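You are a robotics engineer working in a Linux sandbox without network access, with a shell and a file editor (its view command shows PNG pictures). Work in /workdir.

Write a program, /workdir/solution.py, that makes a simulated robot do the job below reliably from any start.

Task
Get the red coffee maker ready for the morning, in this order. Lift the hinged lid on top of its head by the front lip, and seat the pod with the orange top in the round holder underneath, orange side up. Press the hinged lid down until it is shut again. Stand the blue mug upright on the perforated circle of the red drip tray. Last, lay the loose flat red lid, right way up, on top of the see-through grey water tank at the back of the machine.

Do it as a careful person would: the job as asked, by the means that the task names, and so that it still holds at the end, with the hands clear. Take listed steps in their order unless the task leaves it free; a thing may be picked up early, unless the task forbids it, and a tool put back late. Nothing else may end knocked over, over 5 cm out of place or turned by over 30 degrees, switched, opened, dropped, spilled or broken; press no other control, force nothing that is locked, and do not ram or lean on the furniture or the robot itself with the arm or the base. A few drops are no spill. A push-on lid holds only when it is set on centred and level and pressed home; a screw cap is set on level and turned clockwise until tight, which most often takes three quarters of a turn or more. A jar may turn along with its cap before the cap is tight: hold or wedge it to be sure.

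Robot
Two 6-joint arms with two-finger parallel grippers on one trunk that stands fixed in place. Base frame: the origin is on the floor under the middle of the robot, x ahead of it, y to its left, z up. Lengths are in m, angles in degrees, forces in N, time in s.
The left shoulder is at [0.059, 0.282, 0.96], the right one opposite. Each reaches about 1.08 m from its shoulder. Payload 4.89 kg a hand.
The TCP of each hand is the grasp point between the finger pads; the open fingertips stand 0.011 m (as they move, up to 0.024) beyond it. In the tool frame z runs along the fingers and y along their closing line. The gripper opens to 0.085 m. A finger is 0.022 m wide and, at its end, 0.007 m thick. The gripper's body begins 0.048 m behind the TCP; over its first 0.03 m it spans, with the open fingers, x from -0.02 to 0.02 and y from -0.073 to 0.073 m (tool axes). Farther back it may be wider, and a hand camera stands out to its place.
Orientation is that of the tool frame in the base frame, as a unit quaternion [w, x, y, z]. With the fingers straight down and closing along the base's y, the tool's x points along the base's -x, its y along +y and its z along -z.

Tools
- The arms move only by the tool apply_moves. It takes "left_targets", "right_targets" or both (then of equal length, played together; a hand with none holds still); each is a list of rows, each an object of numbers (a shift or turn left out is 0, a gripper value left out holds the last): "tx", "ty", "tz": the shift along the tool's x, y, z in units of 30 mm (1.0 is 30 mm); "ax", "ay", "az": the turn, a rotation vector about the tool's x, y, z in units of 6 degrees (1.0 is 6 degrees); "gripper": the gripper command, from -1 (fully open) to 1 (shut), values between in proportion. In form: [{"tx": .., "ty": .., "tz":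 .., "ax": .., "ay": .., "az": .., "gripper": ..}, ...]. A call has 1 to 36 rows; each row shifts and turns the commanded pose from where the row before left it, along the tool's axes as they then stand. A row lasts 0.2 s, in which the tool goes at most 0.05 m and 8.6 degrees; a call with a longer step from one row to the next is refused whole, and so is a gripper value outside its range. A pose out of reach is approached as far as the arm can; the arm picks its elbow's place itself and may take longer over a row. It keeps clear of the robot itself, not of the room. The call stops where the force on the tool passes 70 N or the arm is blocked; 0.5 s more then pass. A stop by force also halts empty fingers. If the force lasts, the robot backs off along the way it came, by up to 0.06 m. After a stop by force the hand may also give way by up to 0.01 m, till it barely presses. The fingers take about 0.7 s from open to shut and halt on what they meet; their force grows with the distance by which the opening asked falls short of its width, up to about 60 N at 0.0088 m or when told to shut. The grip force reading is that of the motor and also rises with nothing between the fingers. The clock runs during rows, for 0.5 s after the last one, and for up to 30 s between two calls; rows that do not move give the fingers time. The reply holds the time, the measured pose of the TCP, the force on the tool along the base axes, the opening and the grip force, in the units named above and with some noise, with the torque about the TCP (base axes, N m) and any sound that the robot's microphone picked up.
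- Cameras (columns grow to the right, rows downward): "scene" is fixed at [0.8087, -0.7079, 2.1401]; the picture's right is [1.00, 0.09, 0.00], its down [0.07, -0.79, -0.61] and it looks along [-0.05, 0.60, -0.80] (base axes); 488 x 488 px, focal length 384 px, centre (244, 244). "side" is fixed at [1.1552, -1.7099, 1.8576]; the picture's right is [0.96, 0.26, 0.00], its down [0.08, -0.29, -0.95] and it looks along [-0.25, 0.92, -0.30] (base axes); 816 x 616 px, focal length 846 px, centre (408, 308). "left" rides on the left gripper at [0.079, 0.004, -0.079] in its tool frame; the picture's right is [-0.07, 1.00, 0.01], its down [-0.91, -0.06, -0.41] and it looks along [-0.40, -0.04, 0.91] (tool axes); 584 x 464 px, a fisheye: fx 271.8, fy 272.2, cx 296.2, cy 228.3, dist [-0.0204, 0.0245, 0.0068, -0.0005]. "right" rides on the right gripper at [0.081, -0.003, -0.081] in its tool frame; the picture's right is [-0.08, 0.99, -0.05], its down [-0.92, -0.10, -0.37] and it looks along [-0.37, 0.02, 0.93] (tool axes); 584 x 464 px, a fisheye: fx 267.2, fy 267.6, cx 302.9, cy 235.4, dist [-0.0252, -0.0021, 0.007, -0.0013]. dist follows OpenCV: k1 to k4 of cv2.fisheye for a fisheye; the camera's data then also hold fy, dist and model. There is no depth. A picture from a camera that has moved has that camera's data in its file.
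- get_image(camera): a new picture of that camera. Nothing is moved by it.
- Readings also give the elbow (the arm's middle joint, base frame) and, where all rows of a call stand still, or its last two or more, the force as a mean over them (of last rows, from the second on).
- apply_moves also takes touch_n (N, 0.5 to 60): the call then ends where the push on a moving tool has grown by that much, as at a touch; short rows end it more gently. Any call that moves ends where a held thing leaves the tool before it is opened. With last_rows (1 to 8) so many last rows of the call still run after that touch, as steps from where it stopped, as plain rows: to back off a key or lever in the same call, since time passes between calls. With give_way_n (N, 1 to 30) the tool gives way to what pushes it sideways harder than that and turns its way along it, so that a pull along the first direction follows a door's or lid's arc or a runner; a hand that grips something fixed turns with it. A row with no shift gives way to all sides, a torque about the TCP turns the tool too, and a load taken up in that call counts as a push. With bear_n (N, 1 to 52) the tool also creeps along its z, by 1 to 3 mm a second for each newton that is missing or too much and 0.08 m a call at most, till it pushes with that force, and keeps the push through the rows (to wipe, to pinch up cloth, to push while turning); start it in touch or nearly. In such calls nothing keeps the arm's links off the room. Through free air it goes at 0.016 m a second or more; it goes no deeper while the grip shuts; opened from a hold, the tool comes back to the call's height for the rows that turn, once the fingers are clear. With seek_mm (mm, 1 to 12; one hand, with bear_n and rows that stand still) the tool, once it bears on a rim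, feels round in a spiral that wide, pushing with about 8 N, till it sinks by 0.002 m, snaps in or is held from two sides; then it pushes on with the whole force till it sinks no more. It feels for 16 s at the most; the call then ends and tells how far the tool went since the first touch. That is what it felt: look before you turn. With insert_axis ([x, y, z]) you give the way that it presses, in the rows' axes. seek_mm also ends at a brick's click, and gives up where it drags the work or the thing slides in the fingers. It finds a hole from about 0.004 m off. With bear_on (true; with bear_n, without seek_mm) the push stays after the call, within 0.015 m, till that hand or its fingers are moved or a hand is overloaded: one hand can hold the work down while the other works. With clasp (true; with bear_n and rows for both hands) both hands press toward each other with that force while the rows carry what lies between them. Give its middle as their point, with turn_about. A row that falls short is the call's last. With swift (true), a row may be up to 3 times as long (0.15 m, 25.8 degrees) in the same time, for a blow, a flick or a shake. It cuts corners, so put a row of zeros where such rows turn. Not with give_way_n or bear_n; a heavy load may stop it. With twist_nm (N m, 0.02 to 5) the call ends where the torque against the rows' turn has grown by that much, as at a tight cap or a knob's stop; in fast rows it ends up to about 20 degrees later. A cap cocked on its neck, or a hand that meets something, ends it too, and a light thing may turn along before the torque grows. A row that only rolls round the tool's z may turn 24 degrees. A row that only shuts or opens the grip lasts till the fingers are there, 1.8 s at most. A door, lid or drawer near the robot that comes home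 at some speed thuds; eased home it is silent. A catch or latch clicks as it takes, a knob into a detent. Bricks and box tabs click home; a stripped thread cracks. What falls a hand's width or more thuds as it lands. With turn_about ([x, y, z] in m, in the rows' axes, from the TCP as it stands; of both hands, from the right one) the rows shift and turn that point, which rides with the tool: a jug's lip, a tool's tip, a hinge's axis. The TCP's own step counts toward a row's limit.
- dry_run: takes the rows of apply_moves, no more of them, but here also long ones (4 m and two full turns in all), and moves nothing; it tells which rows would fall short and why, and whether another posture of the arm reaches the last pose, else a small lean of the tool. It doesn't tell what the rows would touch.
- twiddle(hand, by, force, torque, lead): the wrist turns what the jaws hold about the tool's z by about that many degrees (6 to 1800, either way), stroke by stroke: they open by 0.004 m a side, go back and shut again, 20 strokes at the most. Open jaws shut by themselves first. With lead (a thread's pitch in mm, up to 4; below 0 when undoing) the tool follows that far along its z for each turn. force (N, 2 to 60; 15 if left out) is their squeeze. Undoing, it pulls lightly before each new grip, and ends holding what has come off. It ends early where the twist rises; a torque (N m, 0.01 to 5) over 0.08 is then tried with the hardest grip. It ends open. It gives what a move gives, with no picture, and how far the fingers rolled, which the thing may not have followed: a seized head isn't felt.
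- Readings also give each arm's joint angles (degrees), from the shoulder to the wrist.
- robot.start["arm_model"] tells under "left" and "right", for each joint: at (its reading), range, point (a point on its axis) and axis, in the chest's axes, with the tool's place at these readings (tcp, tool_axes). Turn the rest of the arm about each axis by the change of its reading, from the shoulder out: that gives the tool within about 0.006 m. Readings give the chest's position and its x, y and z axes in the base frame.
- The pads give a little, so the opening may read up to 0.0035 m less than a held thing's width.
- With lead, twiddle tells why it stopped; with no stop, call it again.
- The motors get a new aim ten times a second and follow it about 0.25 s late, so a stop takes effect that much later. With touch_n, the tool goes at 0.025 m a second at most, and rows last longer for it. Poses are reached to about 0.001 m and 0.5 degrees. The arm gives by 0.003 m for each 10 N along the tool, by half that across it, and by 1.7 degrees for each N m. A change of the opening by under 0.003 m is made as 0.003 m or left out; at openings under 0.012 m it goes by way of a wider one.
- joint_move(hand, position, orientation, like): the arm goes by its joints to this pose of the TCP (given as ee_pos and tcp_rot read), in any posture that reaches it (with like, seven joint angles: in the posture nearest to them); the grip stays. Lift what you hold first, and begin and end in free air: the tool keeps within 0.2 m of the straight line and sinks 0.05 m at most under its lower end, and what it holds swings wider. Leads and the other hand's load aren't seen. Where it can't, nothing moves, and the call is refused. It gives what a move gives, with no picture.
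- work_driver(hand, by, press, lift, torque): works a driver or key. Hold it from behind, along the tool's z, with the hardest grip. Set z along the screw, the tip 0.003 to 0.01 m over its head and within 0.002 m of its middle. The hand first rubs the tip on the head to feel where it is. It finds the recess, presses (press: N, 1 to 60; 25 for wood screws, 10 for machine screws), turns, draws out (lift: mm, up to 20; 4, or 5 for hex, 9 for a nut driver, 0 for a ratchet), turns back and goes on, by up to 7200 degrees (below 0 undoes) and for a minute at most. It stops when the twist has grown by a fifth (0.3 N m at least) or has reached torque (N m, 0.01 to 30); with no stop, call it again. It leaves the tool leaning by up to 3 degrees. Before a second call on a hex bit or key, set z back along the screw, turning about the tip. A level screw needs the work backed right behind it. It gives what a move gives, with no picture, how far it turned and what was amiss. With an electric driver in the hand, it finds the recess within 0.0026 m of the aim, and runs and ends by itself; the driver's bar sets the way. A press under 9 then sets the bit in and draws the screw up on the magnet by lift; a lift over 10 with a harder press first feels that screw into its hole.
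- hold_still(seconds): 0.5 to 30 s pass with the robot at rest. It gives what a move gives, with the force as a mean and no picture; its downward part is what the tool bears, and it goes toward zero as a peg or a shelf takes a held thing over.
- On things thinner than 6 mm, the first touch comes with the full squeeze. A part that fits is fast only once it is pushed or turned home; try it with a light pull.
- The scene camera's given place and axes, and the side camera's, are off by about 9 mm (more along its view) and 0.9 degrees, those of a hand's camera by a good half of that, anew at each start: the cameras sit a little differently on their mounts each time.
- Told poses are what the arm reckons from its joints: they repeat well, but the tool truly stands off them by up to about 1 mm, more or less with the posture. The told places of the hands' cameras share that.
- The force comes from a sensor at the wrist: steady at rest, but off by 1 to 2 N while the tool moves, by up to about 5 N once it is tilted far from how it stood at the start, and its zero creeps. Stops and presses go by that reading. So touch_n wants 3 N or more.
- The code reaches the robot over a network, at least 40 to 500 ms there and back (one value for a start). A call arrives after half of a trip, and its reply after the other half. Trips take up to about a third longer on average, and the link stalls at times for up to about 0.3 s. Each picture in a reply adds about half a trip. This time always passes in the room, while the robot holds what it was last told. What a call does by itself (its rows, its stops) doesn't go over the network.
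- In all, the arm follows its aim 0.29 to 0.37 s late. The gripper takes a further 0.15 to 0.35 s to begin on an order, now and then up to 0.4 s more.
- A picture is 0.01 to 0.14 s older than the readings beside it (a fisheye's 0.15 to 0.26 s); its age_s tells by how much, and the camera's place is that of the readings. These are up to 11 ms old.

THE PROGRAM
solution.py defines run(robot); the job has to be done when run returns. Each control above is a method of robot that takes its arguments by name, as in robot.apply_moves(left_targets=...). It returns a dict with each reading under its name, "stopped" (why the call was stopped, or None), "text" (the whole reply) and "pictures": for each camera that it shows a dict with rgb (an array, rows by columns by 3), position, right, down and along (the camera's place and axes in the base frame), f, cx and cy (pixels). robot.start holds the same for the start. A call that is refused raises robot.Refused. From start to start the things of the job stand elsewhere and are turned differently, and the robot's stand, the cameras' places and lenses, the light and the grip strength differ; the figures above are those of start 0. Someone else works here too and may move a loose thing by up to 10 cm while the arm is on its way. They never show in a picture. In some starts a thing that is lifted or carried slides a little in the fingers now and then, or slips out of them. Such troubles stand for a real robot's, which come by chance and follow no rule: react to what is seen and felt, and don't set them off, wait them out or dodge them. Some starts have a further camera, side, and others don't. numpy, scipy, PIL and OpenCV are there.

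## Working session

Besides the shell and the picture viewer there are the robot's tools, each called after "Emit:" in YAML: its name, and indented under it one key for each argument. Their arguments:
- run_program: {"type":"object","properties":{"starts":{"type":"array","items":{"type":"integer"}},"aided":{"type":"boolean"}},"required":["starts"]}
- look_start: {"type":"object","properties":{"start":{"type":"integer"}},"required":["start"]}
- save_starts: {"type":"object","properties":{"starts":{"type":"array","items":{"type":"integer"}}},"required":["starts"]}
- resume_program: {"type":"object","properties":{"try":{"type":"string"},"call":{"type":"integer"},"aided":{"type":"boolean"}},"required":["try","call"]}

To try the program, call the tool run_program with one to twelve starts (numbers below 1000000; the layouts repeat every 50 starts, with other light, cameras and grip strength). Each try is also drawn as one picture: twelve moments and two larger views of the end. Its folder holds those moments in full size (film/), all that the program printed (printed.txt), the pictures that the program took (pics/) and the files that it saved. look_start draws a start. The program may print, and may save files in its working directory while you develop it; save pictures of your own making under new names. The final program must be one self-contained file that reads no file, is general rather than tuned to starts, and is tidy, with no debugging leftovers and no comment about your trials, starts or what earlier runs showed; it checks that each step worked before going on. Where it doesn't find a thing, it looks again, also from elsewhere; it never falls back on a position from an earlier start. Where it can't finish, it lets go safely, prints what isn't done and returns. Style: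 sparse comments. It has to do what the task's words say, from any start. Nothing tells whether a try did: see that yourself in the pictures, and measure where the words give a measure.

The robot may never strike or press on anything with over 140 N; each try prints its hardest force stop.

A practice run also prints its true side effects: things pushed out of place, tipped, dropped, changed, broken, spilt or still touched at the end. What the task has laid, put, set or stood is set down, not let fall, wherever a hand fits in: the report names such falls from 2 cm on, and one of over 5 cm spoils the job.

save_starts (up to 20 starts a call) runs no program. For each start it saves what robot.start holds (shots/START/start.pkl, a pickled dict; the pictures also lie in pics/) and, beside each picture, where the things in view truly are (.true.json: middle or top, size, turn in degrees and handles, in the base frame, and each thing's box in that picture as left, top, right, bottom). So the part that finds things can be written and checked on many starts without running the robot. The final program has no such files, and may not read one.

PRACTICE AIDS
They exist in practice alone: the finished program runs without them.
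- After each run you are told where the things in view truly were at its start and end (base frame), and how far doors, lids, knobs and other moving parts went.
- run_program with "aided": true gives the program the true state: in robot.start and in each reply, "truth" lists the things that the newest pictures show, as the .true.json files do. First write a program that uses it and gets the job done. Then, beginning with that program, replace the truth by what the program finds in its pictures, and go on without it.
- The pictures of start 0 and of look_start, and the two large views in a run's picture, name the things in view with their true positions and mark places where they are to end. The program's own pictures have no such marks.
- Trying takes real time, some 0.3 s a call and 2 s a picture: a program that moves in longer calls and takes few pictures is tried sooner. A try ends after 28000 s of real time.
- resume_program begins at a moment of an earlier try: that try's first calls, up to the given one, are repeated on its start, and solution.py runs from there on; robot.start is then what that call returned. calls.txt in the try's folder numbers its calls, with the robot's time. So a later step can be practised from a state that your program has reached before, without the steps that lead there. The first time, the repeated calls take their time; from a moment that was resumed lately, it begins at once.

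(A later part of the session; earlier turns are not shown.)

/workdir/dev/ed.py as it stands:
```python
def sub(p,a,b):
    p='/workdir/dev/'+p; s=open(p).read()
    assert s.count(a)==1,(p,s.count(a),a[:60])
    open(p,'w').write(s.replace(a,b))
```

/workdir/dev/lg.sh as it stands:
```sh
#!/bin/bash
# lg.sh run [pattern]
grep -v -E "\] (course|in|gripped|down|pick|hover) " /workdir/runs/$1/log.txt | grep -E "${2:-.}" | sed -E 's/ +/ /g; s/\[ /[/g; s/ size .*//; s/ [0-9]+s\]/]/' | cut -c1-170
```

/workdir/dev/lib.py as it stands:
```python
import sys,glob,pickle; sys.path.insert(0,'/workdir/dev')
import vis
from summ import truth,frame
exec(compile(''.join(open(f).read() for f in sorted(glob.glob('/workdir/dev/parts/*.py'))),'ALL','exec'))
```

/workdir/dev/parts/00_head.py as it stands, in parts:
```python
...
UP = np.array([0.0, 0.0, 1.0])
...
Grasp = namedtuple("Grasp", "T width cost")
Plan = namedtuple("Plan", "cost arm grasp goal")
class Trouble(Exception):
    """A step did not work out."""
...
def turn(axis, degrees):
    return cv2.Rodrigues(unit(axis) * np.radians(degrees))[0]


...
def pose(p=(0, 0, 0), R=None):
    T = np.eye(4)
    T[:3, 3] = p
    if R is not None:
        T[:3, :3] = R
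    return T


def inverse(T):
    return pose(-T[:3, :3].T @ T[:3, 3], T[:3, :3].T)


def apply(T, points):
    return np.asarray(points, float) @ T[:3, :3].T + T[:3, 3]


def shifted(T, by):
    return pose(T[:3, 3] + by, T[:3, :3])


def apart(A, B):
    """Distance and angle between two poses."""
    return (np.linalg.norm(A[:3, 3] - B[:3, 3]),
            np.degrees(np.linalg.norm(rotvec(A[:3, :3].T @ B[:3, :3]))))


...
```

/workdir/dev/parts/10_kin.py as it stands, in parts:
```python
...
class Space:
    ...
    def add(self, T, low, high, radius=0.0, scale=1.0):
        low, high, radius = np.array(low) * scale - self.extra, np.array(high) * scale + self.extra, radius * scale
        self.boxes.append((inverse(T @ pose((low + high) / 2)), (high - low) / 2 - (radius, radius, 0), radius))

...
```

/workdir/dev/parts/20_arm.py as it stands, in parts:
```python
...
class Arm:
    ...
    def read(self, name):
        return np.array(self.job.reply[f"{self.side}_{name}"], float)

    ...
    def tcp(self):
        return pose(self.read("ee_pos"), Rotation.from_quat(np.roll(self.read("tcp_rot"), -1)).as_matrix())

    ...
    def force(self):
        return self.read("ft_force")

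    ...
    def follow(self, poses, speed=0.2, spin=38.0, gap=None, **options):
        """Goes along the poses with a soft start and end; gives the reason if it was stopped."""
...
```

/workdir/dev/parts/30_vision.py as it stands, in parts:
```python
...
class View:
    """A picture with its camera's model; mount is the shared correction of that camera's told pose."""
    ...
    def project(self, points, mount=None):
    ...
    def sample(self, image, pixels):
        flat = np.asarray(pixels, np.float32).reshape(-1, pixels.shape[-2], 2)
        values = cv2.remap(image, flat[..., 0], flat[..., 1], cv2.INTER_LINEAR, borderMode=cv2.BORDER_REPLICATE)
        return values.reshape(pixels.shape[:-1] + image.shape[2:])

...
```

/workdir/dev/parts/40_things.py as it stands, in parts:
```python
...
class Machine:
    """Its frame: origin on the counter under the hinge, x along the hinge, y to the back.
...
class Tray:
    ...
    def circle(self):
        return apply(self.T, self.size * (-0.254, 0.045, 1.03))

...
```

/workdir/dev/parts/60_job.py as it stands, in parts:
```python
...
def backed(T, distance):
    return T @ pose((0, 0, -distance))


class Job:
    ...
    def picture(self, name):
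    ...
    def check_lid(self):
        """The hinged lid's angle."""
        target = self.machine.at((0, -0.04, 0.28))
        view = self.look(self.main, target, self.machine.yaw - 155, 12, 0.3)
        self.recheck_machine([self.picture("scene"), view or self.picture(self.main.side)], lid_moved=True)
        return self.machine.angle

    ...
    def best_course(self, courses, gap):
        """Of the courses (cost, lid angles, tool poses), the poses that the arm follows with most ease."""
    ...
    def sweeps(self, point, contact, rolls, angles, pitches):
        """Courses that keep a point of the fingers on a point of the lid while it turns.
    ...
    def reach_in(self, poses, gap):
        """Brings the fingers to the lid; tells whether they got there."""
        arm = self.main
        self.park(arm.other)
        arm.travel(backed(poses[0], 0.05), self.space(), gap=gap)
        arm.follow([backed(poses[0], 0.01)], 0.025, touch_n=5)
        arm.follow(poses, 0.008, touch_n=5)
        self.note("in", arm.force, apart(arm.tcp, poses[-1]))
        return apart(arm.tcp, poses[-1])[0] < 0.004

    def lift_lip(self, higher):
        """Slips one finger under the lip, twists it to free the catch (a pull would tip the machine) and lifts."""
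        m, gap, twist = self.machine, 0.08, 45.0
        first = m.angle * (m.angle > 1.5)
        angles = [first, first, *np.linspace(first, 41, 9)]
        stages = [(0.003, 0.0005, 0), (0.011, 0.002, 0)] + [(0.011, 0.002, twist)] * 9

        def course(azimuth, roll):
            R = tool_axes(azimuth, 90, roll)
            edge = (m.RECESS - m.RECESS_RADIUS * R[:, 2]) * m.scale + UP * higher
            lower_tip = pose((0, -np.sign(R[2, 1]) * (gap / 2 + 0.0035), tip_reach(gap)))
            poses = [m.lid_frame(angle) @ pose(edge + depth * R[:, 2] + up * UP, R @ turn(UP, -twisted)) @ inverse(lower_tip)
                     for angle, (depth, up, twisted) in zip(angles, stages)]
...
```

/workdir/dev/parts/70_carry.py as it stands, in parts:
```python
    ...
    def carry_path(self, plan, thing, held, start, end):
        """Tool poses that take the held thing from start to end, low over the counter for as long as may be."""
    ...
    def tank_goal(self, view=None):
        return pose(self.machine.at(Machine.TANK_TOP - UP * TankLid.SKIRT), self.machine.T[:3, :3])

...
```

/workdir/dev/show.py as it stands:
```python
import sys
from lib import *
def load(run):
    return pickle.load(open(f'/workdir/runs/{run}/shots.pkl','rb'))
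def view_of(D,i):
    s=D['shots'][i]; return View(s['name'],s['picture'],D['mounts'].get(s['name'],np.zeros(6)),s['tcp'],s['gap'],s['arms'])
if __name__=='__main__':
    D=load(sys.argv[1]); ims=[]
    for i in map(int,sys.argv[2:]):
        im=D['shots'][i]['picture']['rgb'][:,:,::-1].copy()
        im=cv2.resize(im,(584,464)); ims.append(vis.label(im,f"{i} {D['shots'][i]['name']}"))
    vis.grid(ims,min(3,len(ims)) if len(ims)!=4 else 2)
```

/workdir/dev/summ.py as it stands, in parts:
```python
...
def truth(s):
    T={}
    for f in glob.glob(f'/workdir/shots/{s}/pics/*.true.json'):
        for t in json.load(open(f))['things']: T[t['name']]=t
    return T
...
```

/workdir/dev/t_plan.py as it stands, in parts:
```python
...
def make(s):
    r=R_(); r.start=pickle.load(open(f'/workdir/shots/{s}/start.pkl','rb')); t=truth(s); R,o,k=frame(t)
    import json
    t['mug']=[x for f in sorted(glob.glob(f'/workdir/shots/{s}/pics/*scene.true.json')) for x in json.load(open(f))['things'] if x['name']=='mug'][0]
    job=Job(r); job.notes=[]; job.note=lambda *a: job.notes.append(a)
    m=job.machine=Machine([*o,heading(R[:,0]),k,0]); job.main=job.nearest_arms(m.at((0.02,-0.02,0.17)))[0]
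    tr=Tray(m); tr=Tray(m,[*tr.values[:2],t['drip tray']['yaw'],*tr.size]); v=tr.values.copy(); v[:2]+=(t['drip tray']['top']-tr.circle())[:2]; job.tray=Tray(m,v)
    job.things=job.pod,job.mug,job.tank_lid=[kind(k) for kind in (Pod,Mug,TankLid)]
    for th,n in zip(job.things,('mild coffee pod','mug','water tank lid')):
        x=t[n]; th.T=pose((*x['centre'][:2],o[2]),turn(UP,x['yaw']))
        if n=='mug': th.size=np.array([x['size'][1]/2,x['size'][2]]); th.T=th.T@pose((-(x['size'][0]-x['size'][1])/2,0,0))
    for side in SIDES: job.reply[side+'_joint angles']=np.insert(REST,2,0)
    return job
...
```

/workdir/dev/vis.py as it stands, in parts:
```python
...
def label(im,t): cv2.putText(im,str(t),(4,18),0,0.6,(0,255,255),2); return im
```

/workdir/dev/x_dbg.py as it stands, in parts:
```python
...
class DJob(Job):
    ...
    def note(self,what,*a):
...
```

View /workdir/runs/023_start2/film.png

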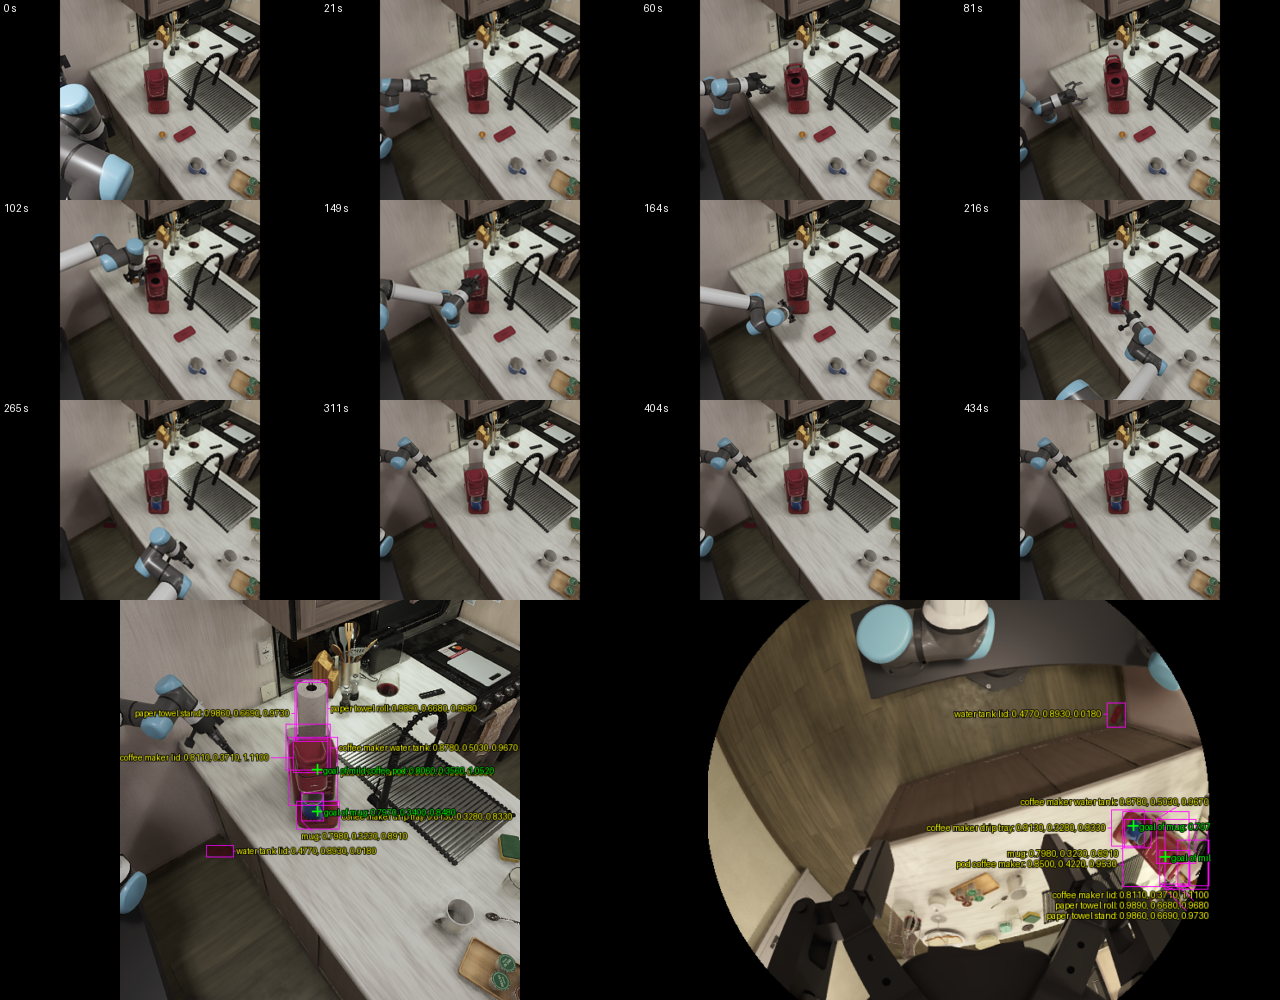

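```bash
cd /workdir/dev; sed -n 104,116p ../runs/023_start2/calls.txt | cut -c1-200; python3 - <<'EOF'
from show import *
D=load('023_start2'); s=D['shots'][40]; m=Machine(s['machine'])
for i in (39,40):
    p=D['shots'][i]['tcp'][:3,3]; print(p, apply(inverse(m.along_counter),p)/m.scale, apply(inverse(m.T),p)/m.scale)
EOF
```

```text
104 226.3 s apply_moves
105 226.4 s get_image
106 229.1 s apply_moves
107 229.1 s get_image
108 232.9 s apply_moves
109 234.8 s apply_moves
110 237.0 s apply_moves
111 237.0 s get_image
112 243.9 s apply_moves
113 244.0 s get_image
114 245.8 s apply_moves
115 248.3 s apply_moves
116 248.3 s get_image
[0.8526 0.061  0.8948] [-0.017  -0.3948  0.0844] [ 0.1514 -0.365   0.0844]
[0.7506 0.5073 1.1385] [-0.0761  0.1023  0.3508] [-0.1122  0.0605  0.3508]
```

```bash
cd /workdir/dev; python3 - <<'EOF'
from ed import sub
s=open('parts/60_job.py').read()
a=s.index("        arm = self.main\n        for _ in range(3):")
s=s[:a]+'''        arm = self.main
        for step in (0.002, 0.004, 0.007):
            m, clicks = self.machine, self.clicks
            pitches = [(max(m.angle + lead, 5), 5, (27 - lead) / 25) for lead in (22, 7, -8, -23, -35)]
            poses = self.best_course(self.sweeps(m.BAR, on_side, (0, 180), np.linspace(m.angle + 7, 5, 14), pitches), 0)
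            stopped = not self.reach_in(poses[:1], 0) or arm.follow(poses[1:], 0.025, touch_n=12)
            pushed = np.zeros(3)
            while not stopped and self.clicks == clicks and pushed[2] > -0.06:
                shift = arm.force * (1e-4, 1e-4, 0) * (arm.force[2] > 15) - UP * step
                stopped = arm.follow([shifted(arm.tcp, shift)])
                pushed += shift
            self.note("pressed", arm.force, pushed * 1000, (arm.tcp[:3, 3] - poses[-1][:3, 3]) * 1000)
            if not stopped:  # the arm has given way, so its aim lies deeper than it reads
                arm.follow([shifted(arm.tcp, -pushed)], 0.03)
            self.note("eased", arm.force)
            arm.follow([shifted(arm.tcp, UP * 0.014), backed(shifted(arm.tcp, UP * 0.017), 0.05)], 0.05)
            if self.check_lid() < (0.8 if self.clicks == clicks else 2.0):
                return
        raise Trouble("the hinged lid does not stay shut")
'''
open('parts/60_job.py','w').write(s)
EOF
cat > b1.py <<'EOF'
def body(job):
    arm=job.main; th=job.tank_lid; goal=job.tank_goal()
    goal=min((goal@pose(R=turn(UP,y)) for y in (0,180)),key=lambda g:apart(g,th.T)[1])
    held=inverse(arm.tcp)@th.T; plan=Plan(0,arm,Grasp(inverse(held),0.0073,0),goal)
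    path=job.carry_path(plan,th,held,th.T,shifted(goal,UP*0.02))
    for part in np.array_split(np.array(path),14):
        st=arm.follow(list(part),0.15,30); job.picture('left'); t=job.truth['water tank lid']
        job.note('at',arm.tcp[:3,3]*1000,apply(inverse(arm.tcp),t['centre'])*1000,t['tilt'],arm.gap,arm.read('gripper_force'),st)
        if st: break
EOF
python3 mkexp.py 023_start2 39 b1.py
```

```text
(no output)
```

Emit:
resume_program:
  try: "023_start2"
  call: 111
  aided: true

```text
start 2: the program ran to its end; ended at 260 s after 23 calls; force stops 0; side effects: tank lid was dropped, not set down; tank lid was not pressed home; picture: runs/024_start2/film.png
truly, at the start (base frame, m): coffee maker lid middle [0.813, 0.37, 1.11], turned to -0.0 degrees (shut 0.0, open 80.0); mild coffee pod middle [0.715, 0.119, 0.838], turned -123.0 degrees; pod holder top [0.808, 0.355, 1.052], turned -19.0 degrees; mug middle [0.778, -0.162, 0.86], turned -70.0 degrees; drip tray top [0.797, 0.34, 0.848], turned -31.0 degrees; water tank lid middle [0.853, 0.061, 0.828], turned 180.0 degrees; coffee maker water tank middle [0.879, 0.504, 0.967], turned 161.0 degrees
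truly, at the end (base frame, m): coffee maker lid middle [0.811, 0.371, 1.11], turned to 0.2 degrees (shut 0.0, open 80.0); mild coffee pod middle [0.807, 0.358, 1.073], turned -133.0 degrees; pod holder top [0.806, 0.356, 1.052], turned -19.0 degrees; mug middle [0.798, 0.323, 0.891], turned -94.0 degrees; drip tray top [0.797, 0.34, 0.848], turned -31.0 degrees; water tank lid middle [0.845, 0.688, 0.843], turned -115.0 degrees; coffee maker water tank middle [0.878, 0.503, 0.967], turned 161.0 degrees; pod coffee maker middle [0.85, 0.422, 0.953], turned -19.0 degrees; eight ounce brew button middle [0.886, 0.369, 0.966], slid to -0.0 (shut 0.0, open 0.002); six ounce brew button middle [0.886, 0.369, 0.936], slid to -0.0 (shut 0.0, open 0.002); coffee maker power button middle [0.886, 0.369, 0.901], slid to -0.0 (shut 0.0, open 0.002); paper towel roll middle [0.989, 0.668, 0.968], turned -23.0 degrees; coffee maker plug middle [0.896, 0.568, 0.831], turned 19.0 degrees; coffee maker drip tray middle [0.813, 0.328, 0.833], turned -31.0 degrees; coffee maker cord middle [0.94, 0.578, 0.833]; paper towel stand middle [0.986, 0.669, 0.973], turned -23.0 degrees
truly, parts that move: coffee maker lid turns from 0 (shut) to 80 (open) degrees: -0 at the start, -0 to 76.5 on the way, 0.2 at the end; eight ounce brew button slides from 0 (shut) to 2 (open) mm: -0 at the start, -0 to -0 on the way, -0 at the end; six ounce brew button slides from 0 (shut) to 2 (open) mm: -0 at the start, -0 to -0 on the way, -0 at the end; coffee maker power button slides from 0 (shut) to 2 (open) mm: -0 at the start, -0 to -0 on the way, -0 at the end; tap spout turns from 0 (shut) to -60 (open) degrees: 0 at the start, 0 to 0 on the way, 0 at the end; tap lever turns from 0 (shut) to 55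 (open) degrees: 0 at the start, 0 to 0 on the way, 0 at the end; drying rack link turns from 0 (shut) to 85 (open) degrees: -0 at the start, -0 to -0 on the way, -0 at the end; drying rack link turns from 0 (shut) to 85 (open) degrees: -0 at the start, -0 to -0 on the way, -0 at the end
```

```bash
cd /workdir; dev/lg.sh 024_start2
```

```text
[2 p0] at [785.4 118.6 903.3] [5.1 0.3 26.8] 0.0 0.0075 57.7 None
[4 p1] at [719.7 178.2 910.2] [5.3 -0.1 26.7] 0.0 0.0075 57.2 None
[6 p2] at [677.7 245.4 915.8] [5.2 -0.3 26.3] 0.0 0.0075 58.0 None
[8 p3] at [654.5 323.8 919.7] [6.9 0.2 33. ] 1.0 0.0075 57.4 None
[10 p4] at [652. 383.4 912.8] [6.6 -0.4 32.1] 0.0 0.0075 58.2 None
[12 p5] at [655.5 442.5 902.8] [6.5 -0.4 33.2] 1.0 0.0075 57.4 None
[14 p6] at [658. 482.3 919. ] [6.8 -0.1 32.3] 1.0 0.0075 56.9 None
[16 p7] at [657.7 482.2 994.4] [6.7 -0.1 32.7] 1.0 0.0075 57.6 None
[18 p8] at [658.1 481.3 1068.3] [7. -0.4 32.6] 1.0 0.0075 57.7 None
[20 p9] at [675.9 488.3 1123.1] [7.2 -0.3 34.4] 3.0 0.0067 57.1 None
[21 p9] SOUND heard: thud
[21 p9] STOP stopped in row 5 (left hand): the held thing left the tool; the commanded pose is now the measured one
[22 p10] at [724.2 505.5 1139.7] [10.5 199.6 295.1] 150.0 0.0 40.9 stopped in row 5 (left hand): the held thing left the tool; the commanded pose is now the measured one
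```

```bash
cd /workdir/dev; cat > t11.py <<'EOF'
from t_plan import *
import json,collections
D=collections.defaultdict(list)
im=np.full((1000,700,3),255,np.uint8)
col={'mug':(255,0,0),'mug2':(120,120,120),'mild coffee pod':(0,140,255),'water tank lid':(0,0,255)}
def px(u,v): return int(250+u*500),int(330-v*500)
for s in range(50):
    job=make(s); m=job.machine; seen=set()
    for x in json.load(open(glob.glob(f'/workdir/shots/{s}/pics/*scene.true.json')[0]))['things']:
        n=x['name']+('2' if x['name'] in seen else ''); seen.add(x['name'])
        if 'centre' not in x: continue
        p=apply(inverse(m.along_counter),x['centre'])/m.scale; D[n].append([*p,*np.array(x['size'])/m.scale])
        cv2.circle(im,px(*p[:2]),3,col.get(n,(0,160,0)),-1)
for n,v in D.items():
    v=np.array(v)
    if v[:,0].min()<0.3: print(n,len(v),np.round(v.min(0)[:3],2),np.round(v.max(0)[:3],2),np.round(v.max(0)[3:],2)); cv2.putText(im,n,px(*v.mean(0)[:2]),0,0.4,(0,0,0))
cv2.line(im,px(-0.33,1),px(-0.33,-2),(0,0,0))
cv2.imwrite('m1.png',im)
EOF
python3 t11.py
```

```text
Traceback (most recent call last):
  File "/workdir/dev/t11.py", line 12, in <module>
    p=apply(inverse(m.along_counter),x['centre'])/m.scale; D[n].append([*p,*np.array(x['size'])/m.scale])
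                                                                                     ~^^^^^^^^
KeyError: 'size'
```

View /workdir/dev/m1.png

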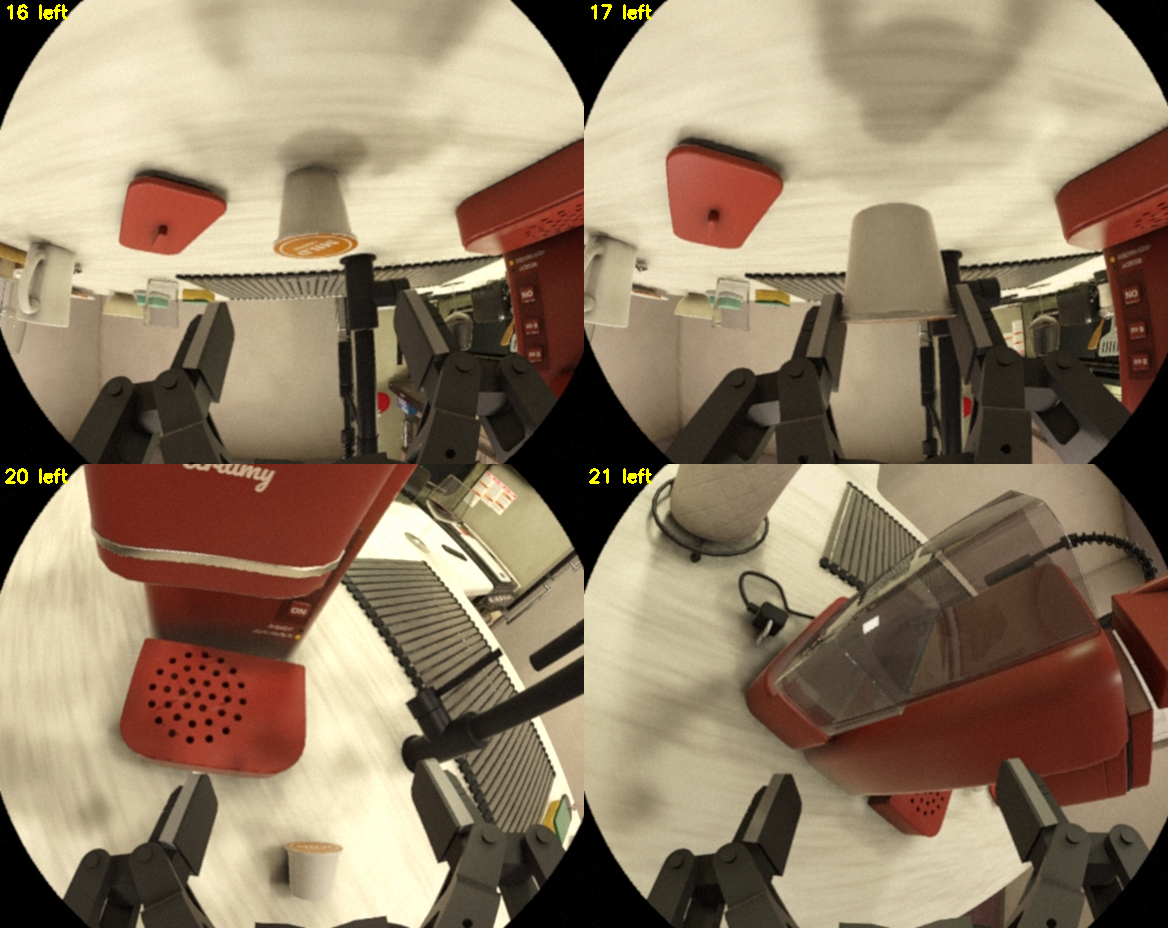

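```bash
cd /workdir/dev; sed -i "s/if 'centre' not in x: continue/if 'centre' not in x or 'size' not in x: continue/" t11.py; python3 t11.py
```

```text
mild coffee pod 50 [-0.21 -0.42  0.02] [-0.05 -0.25  0.02] [0.05 0.05 0.05]
mug 50 [-0.26 -0.8   0.05] [-0.08 -0.37  0.05] [0.13 0.09 0.11]
water tank lid 50 [-0.03 -0.54  0.01] [ 0.04 -0.35  0.01] [0.17 0.07 0.02]
coffee maker water tank 50 [0.06 0.08 0.16] [0.06 0.08 0.17] [0.16 0.07 0.21]
pod coffee maker 22 [ 0.02 -0.    0.15] [ 0.02 -0.    0.15] [0.17 0.27 0.3 ]
coffee maker drip tray 22 [-0.04 -0.12  0.02] [-0.02 -0.1   0.02] [0.17 0.12 0.04]
coffee maker plug 1 [0.12 0.14 0.02] [0.12 0.14 0.02] [0.03 0.03 0.04]
paper towel roll 1 [0.16 0.29 0.17] [0.16 0.29 0.17] [0.12 0.12 0.29]
mug2 2 [ 0.06 -0.69  0.05] [ 0.06 -0.69  0.05] [0.13 0.09 0.1 ]
decaf coffee pod 1 [ 0.03 -0.9   0.03] [ 0.03 -0.9   0.03] [0.05 0.05 0.05]
pod tray 1 [ 0.06 -0.9   0.01] [ 0.06 -0.9   0.01] [0.13 0.2  0.02]
dark coffee pod 1 [ 0.04 -0.95  0.03] [ 0.04 -0.95  0.03] [0.05 0.05 0.05]
decaf coffee pod2 1 [ 0.09 -0.9   0.03] [ 0.09 -0.9   0.03] [0.05 0.05 0.05]
dark coffee pod2 1 [ 0.1  -0.95  0.03] [ 0.1  -0.95  0.03] [0.05 0.05 0.05]
```

View /workdir/dev/m1.png

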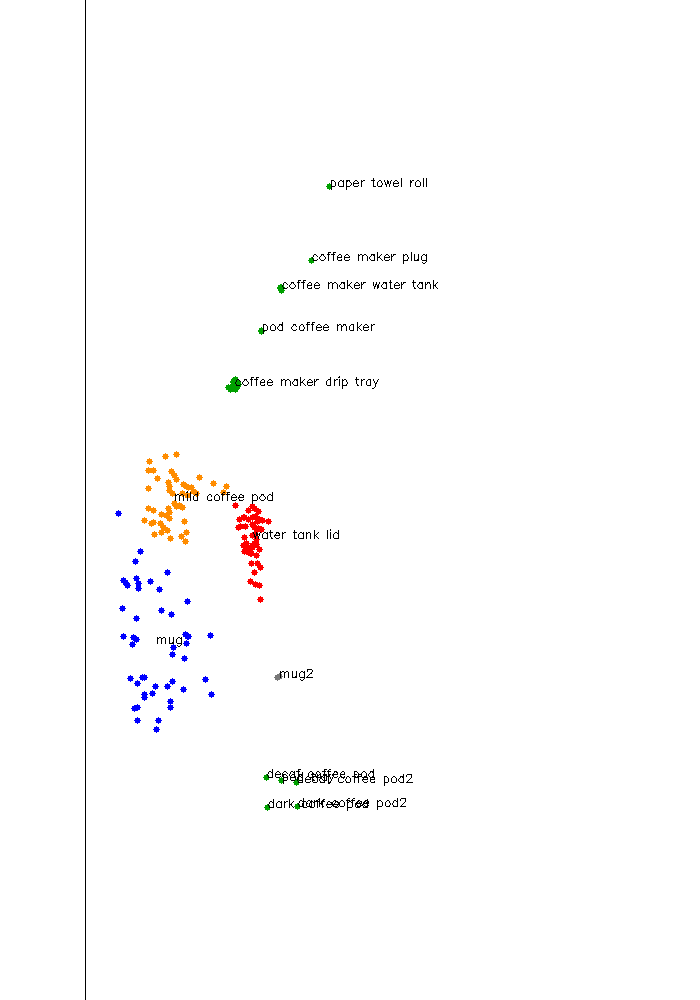

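```bash
cd /workdir/dev; cat > t12.py <<'EOF'
from t_plan import *
ims=[]
for s in range(0,50,2):
    job=make(s); m=job.machine; v=View('scene',job.robot.start['pictures']['scene'],np.zeros(6))
    g=np.stack([*np.meshgrid(np.linspace(-0.4,0.4,200),np.linspace(0.3,-1.2,375)),np.zeros((375,200))],-1)
    px=v.project(apply(m.along_counter,g*m.scale)); im=np.clip(v.sample(v.rgb,px),0,255).astype(np.uint8)[:,:,::-1].copy()
    cv2.line(im,(100,0),(100,375),(0,255,0)); cv2.line(im,(0,225),(200,225),(0,255,0))
    ims.append(vis.label(im,str(s)))
cv2.imwrite('m1.png',np.vstack([np.hstack(ims[i*8:i*8+8]) for i in range(3)]))
EOF
python3 t12.py
```

```text
(no output)
```

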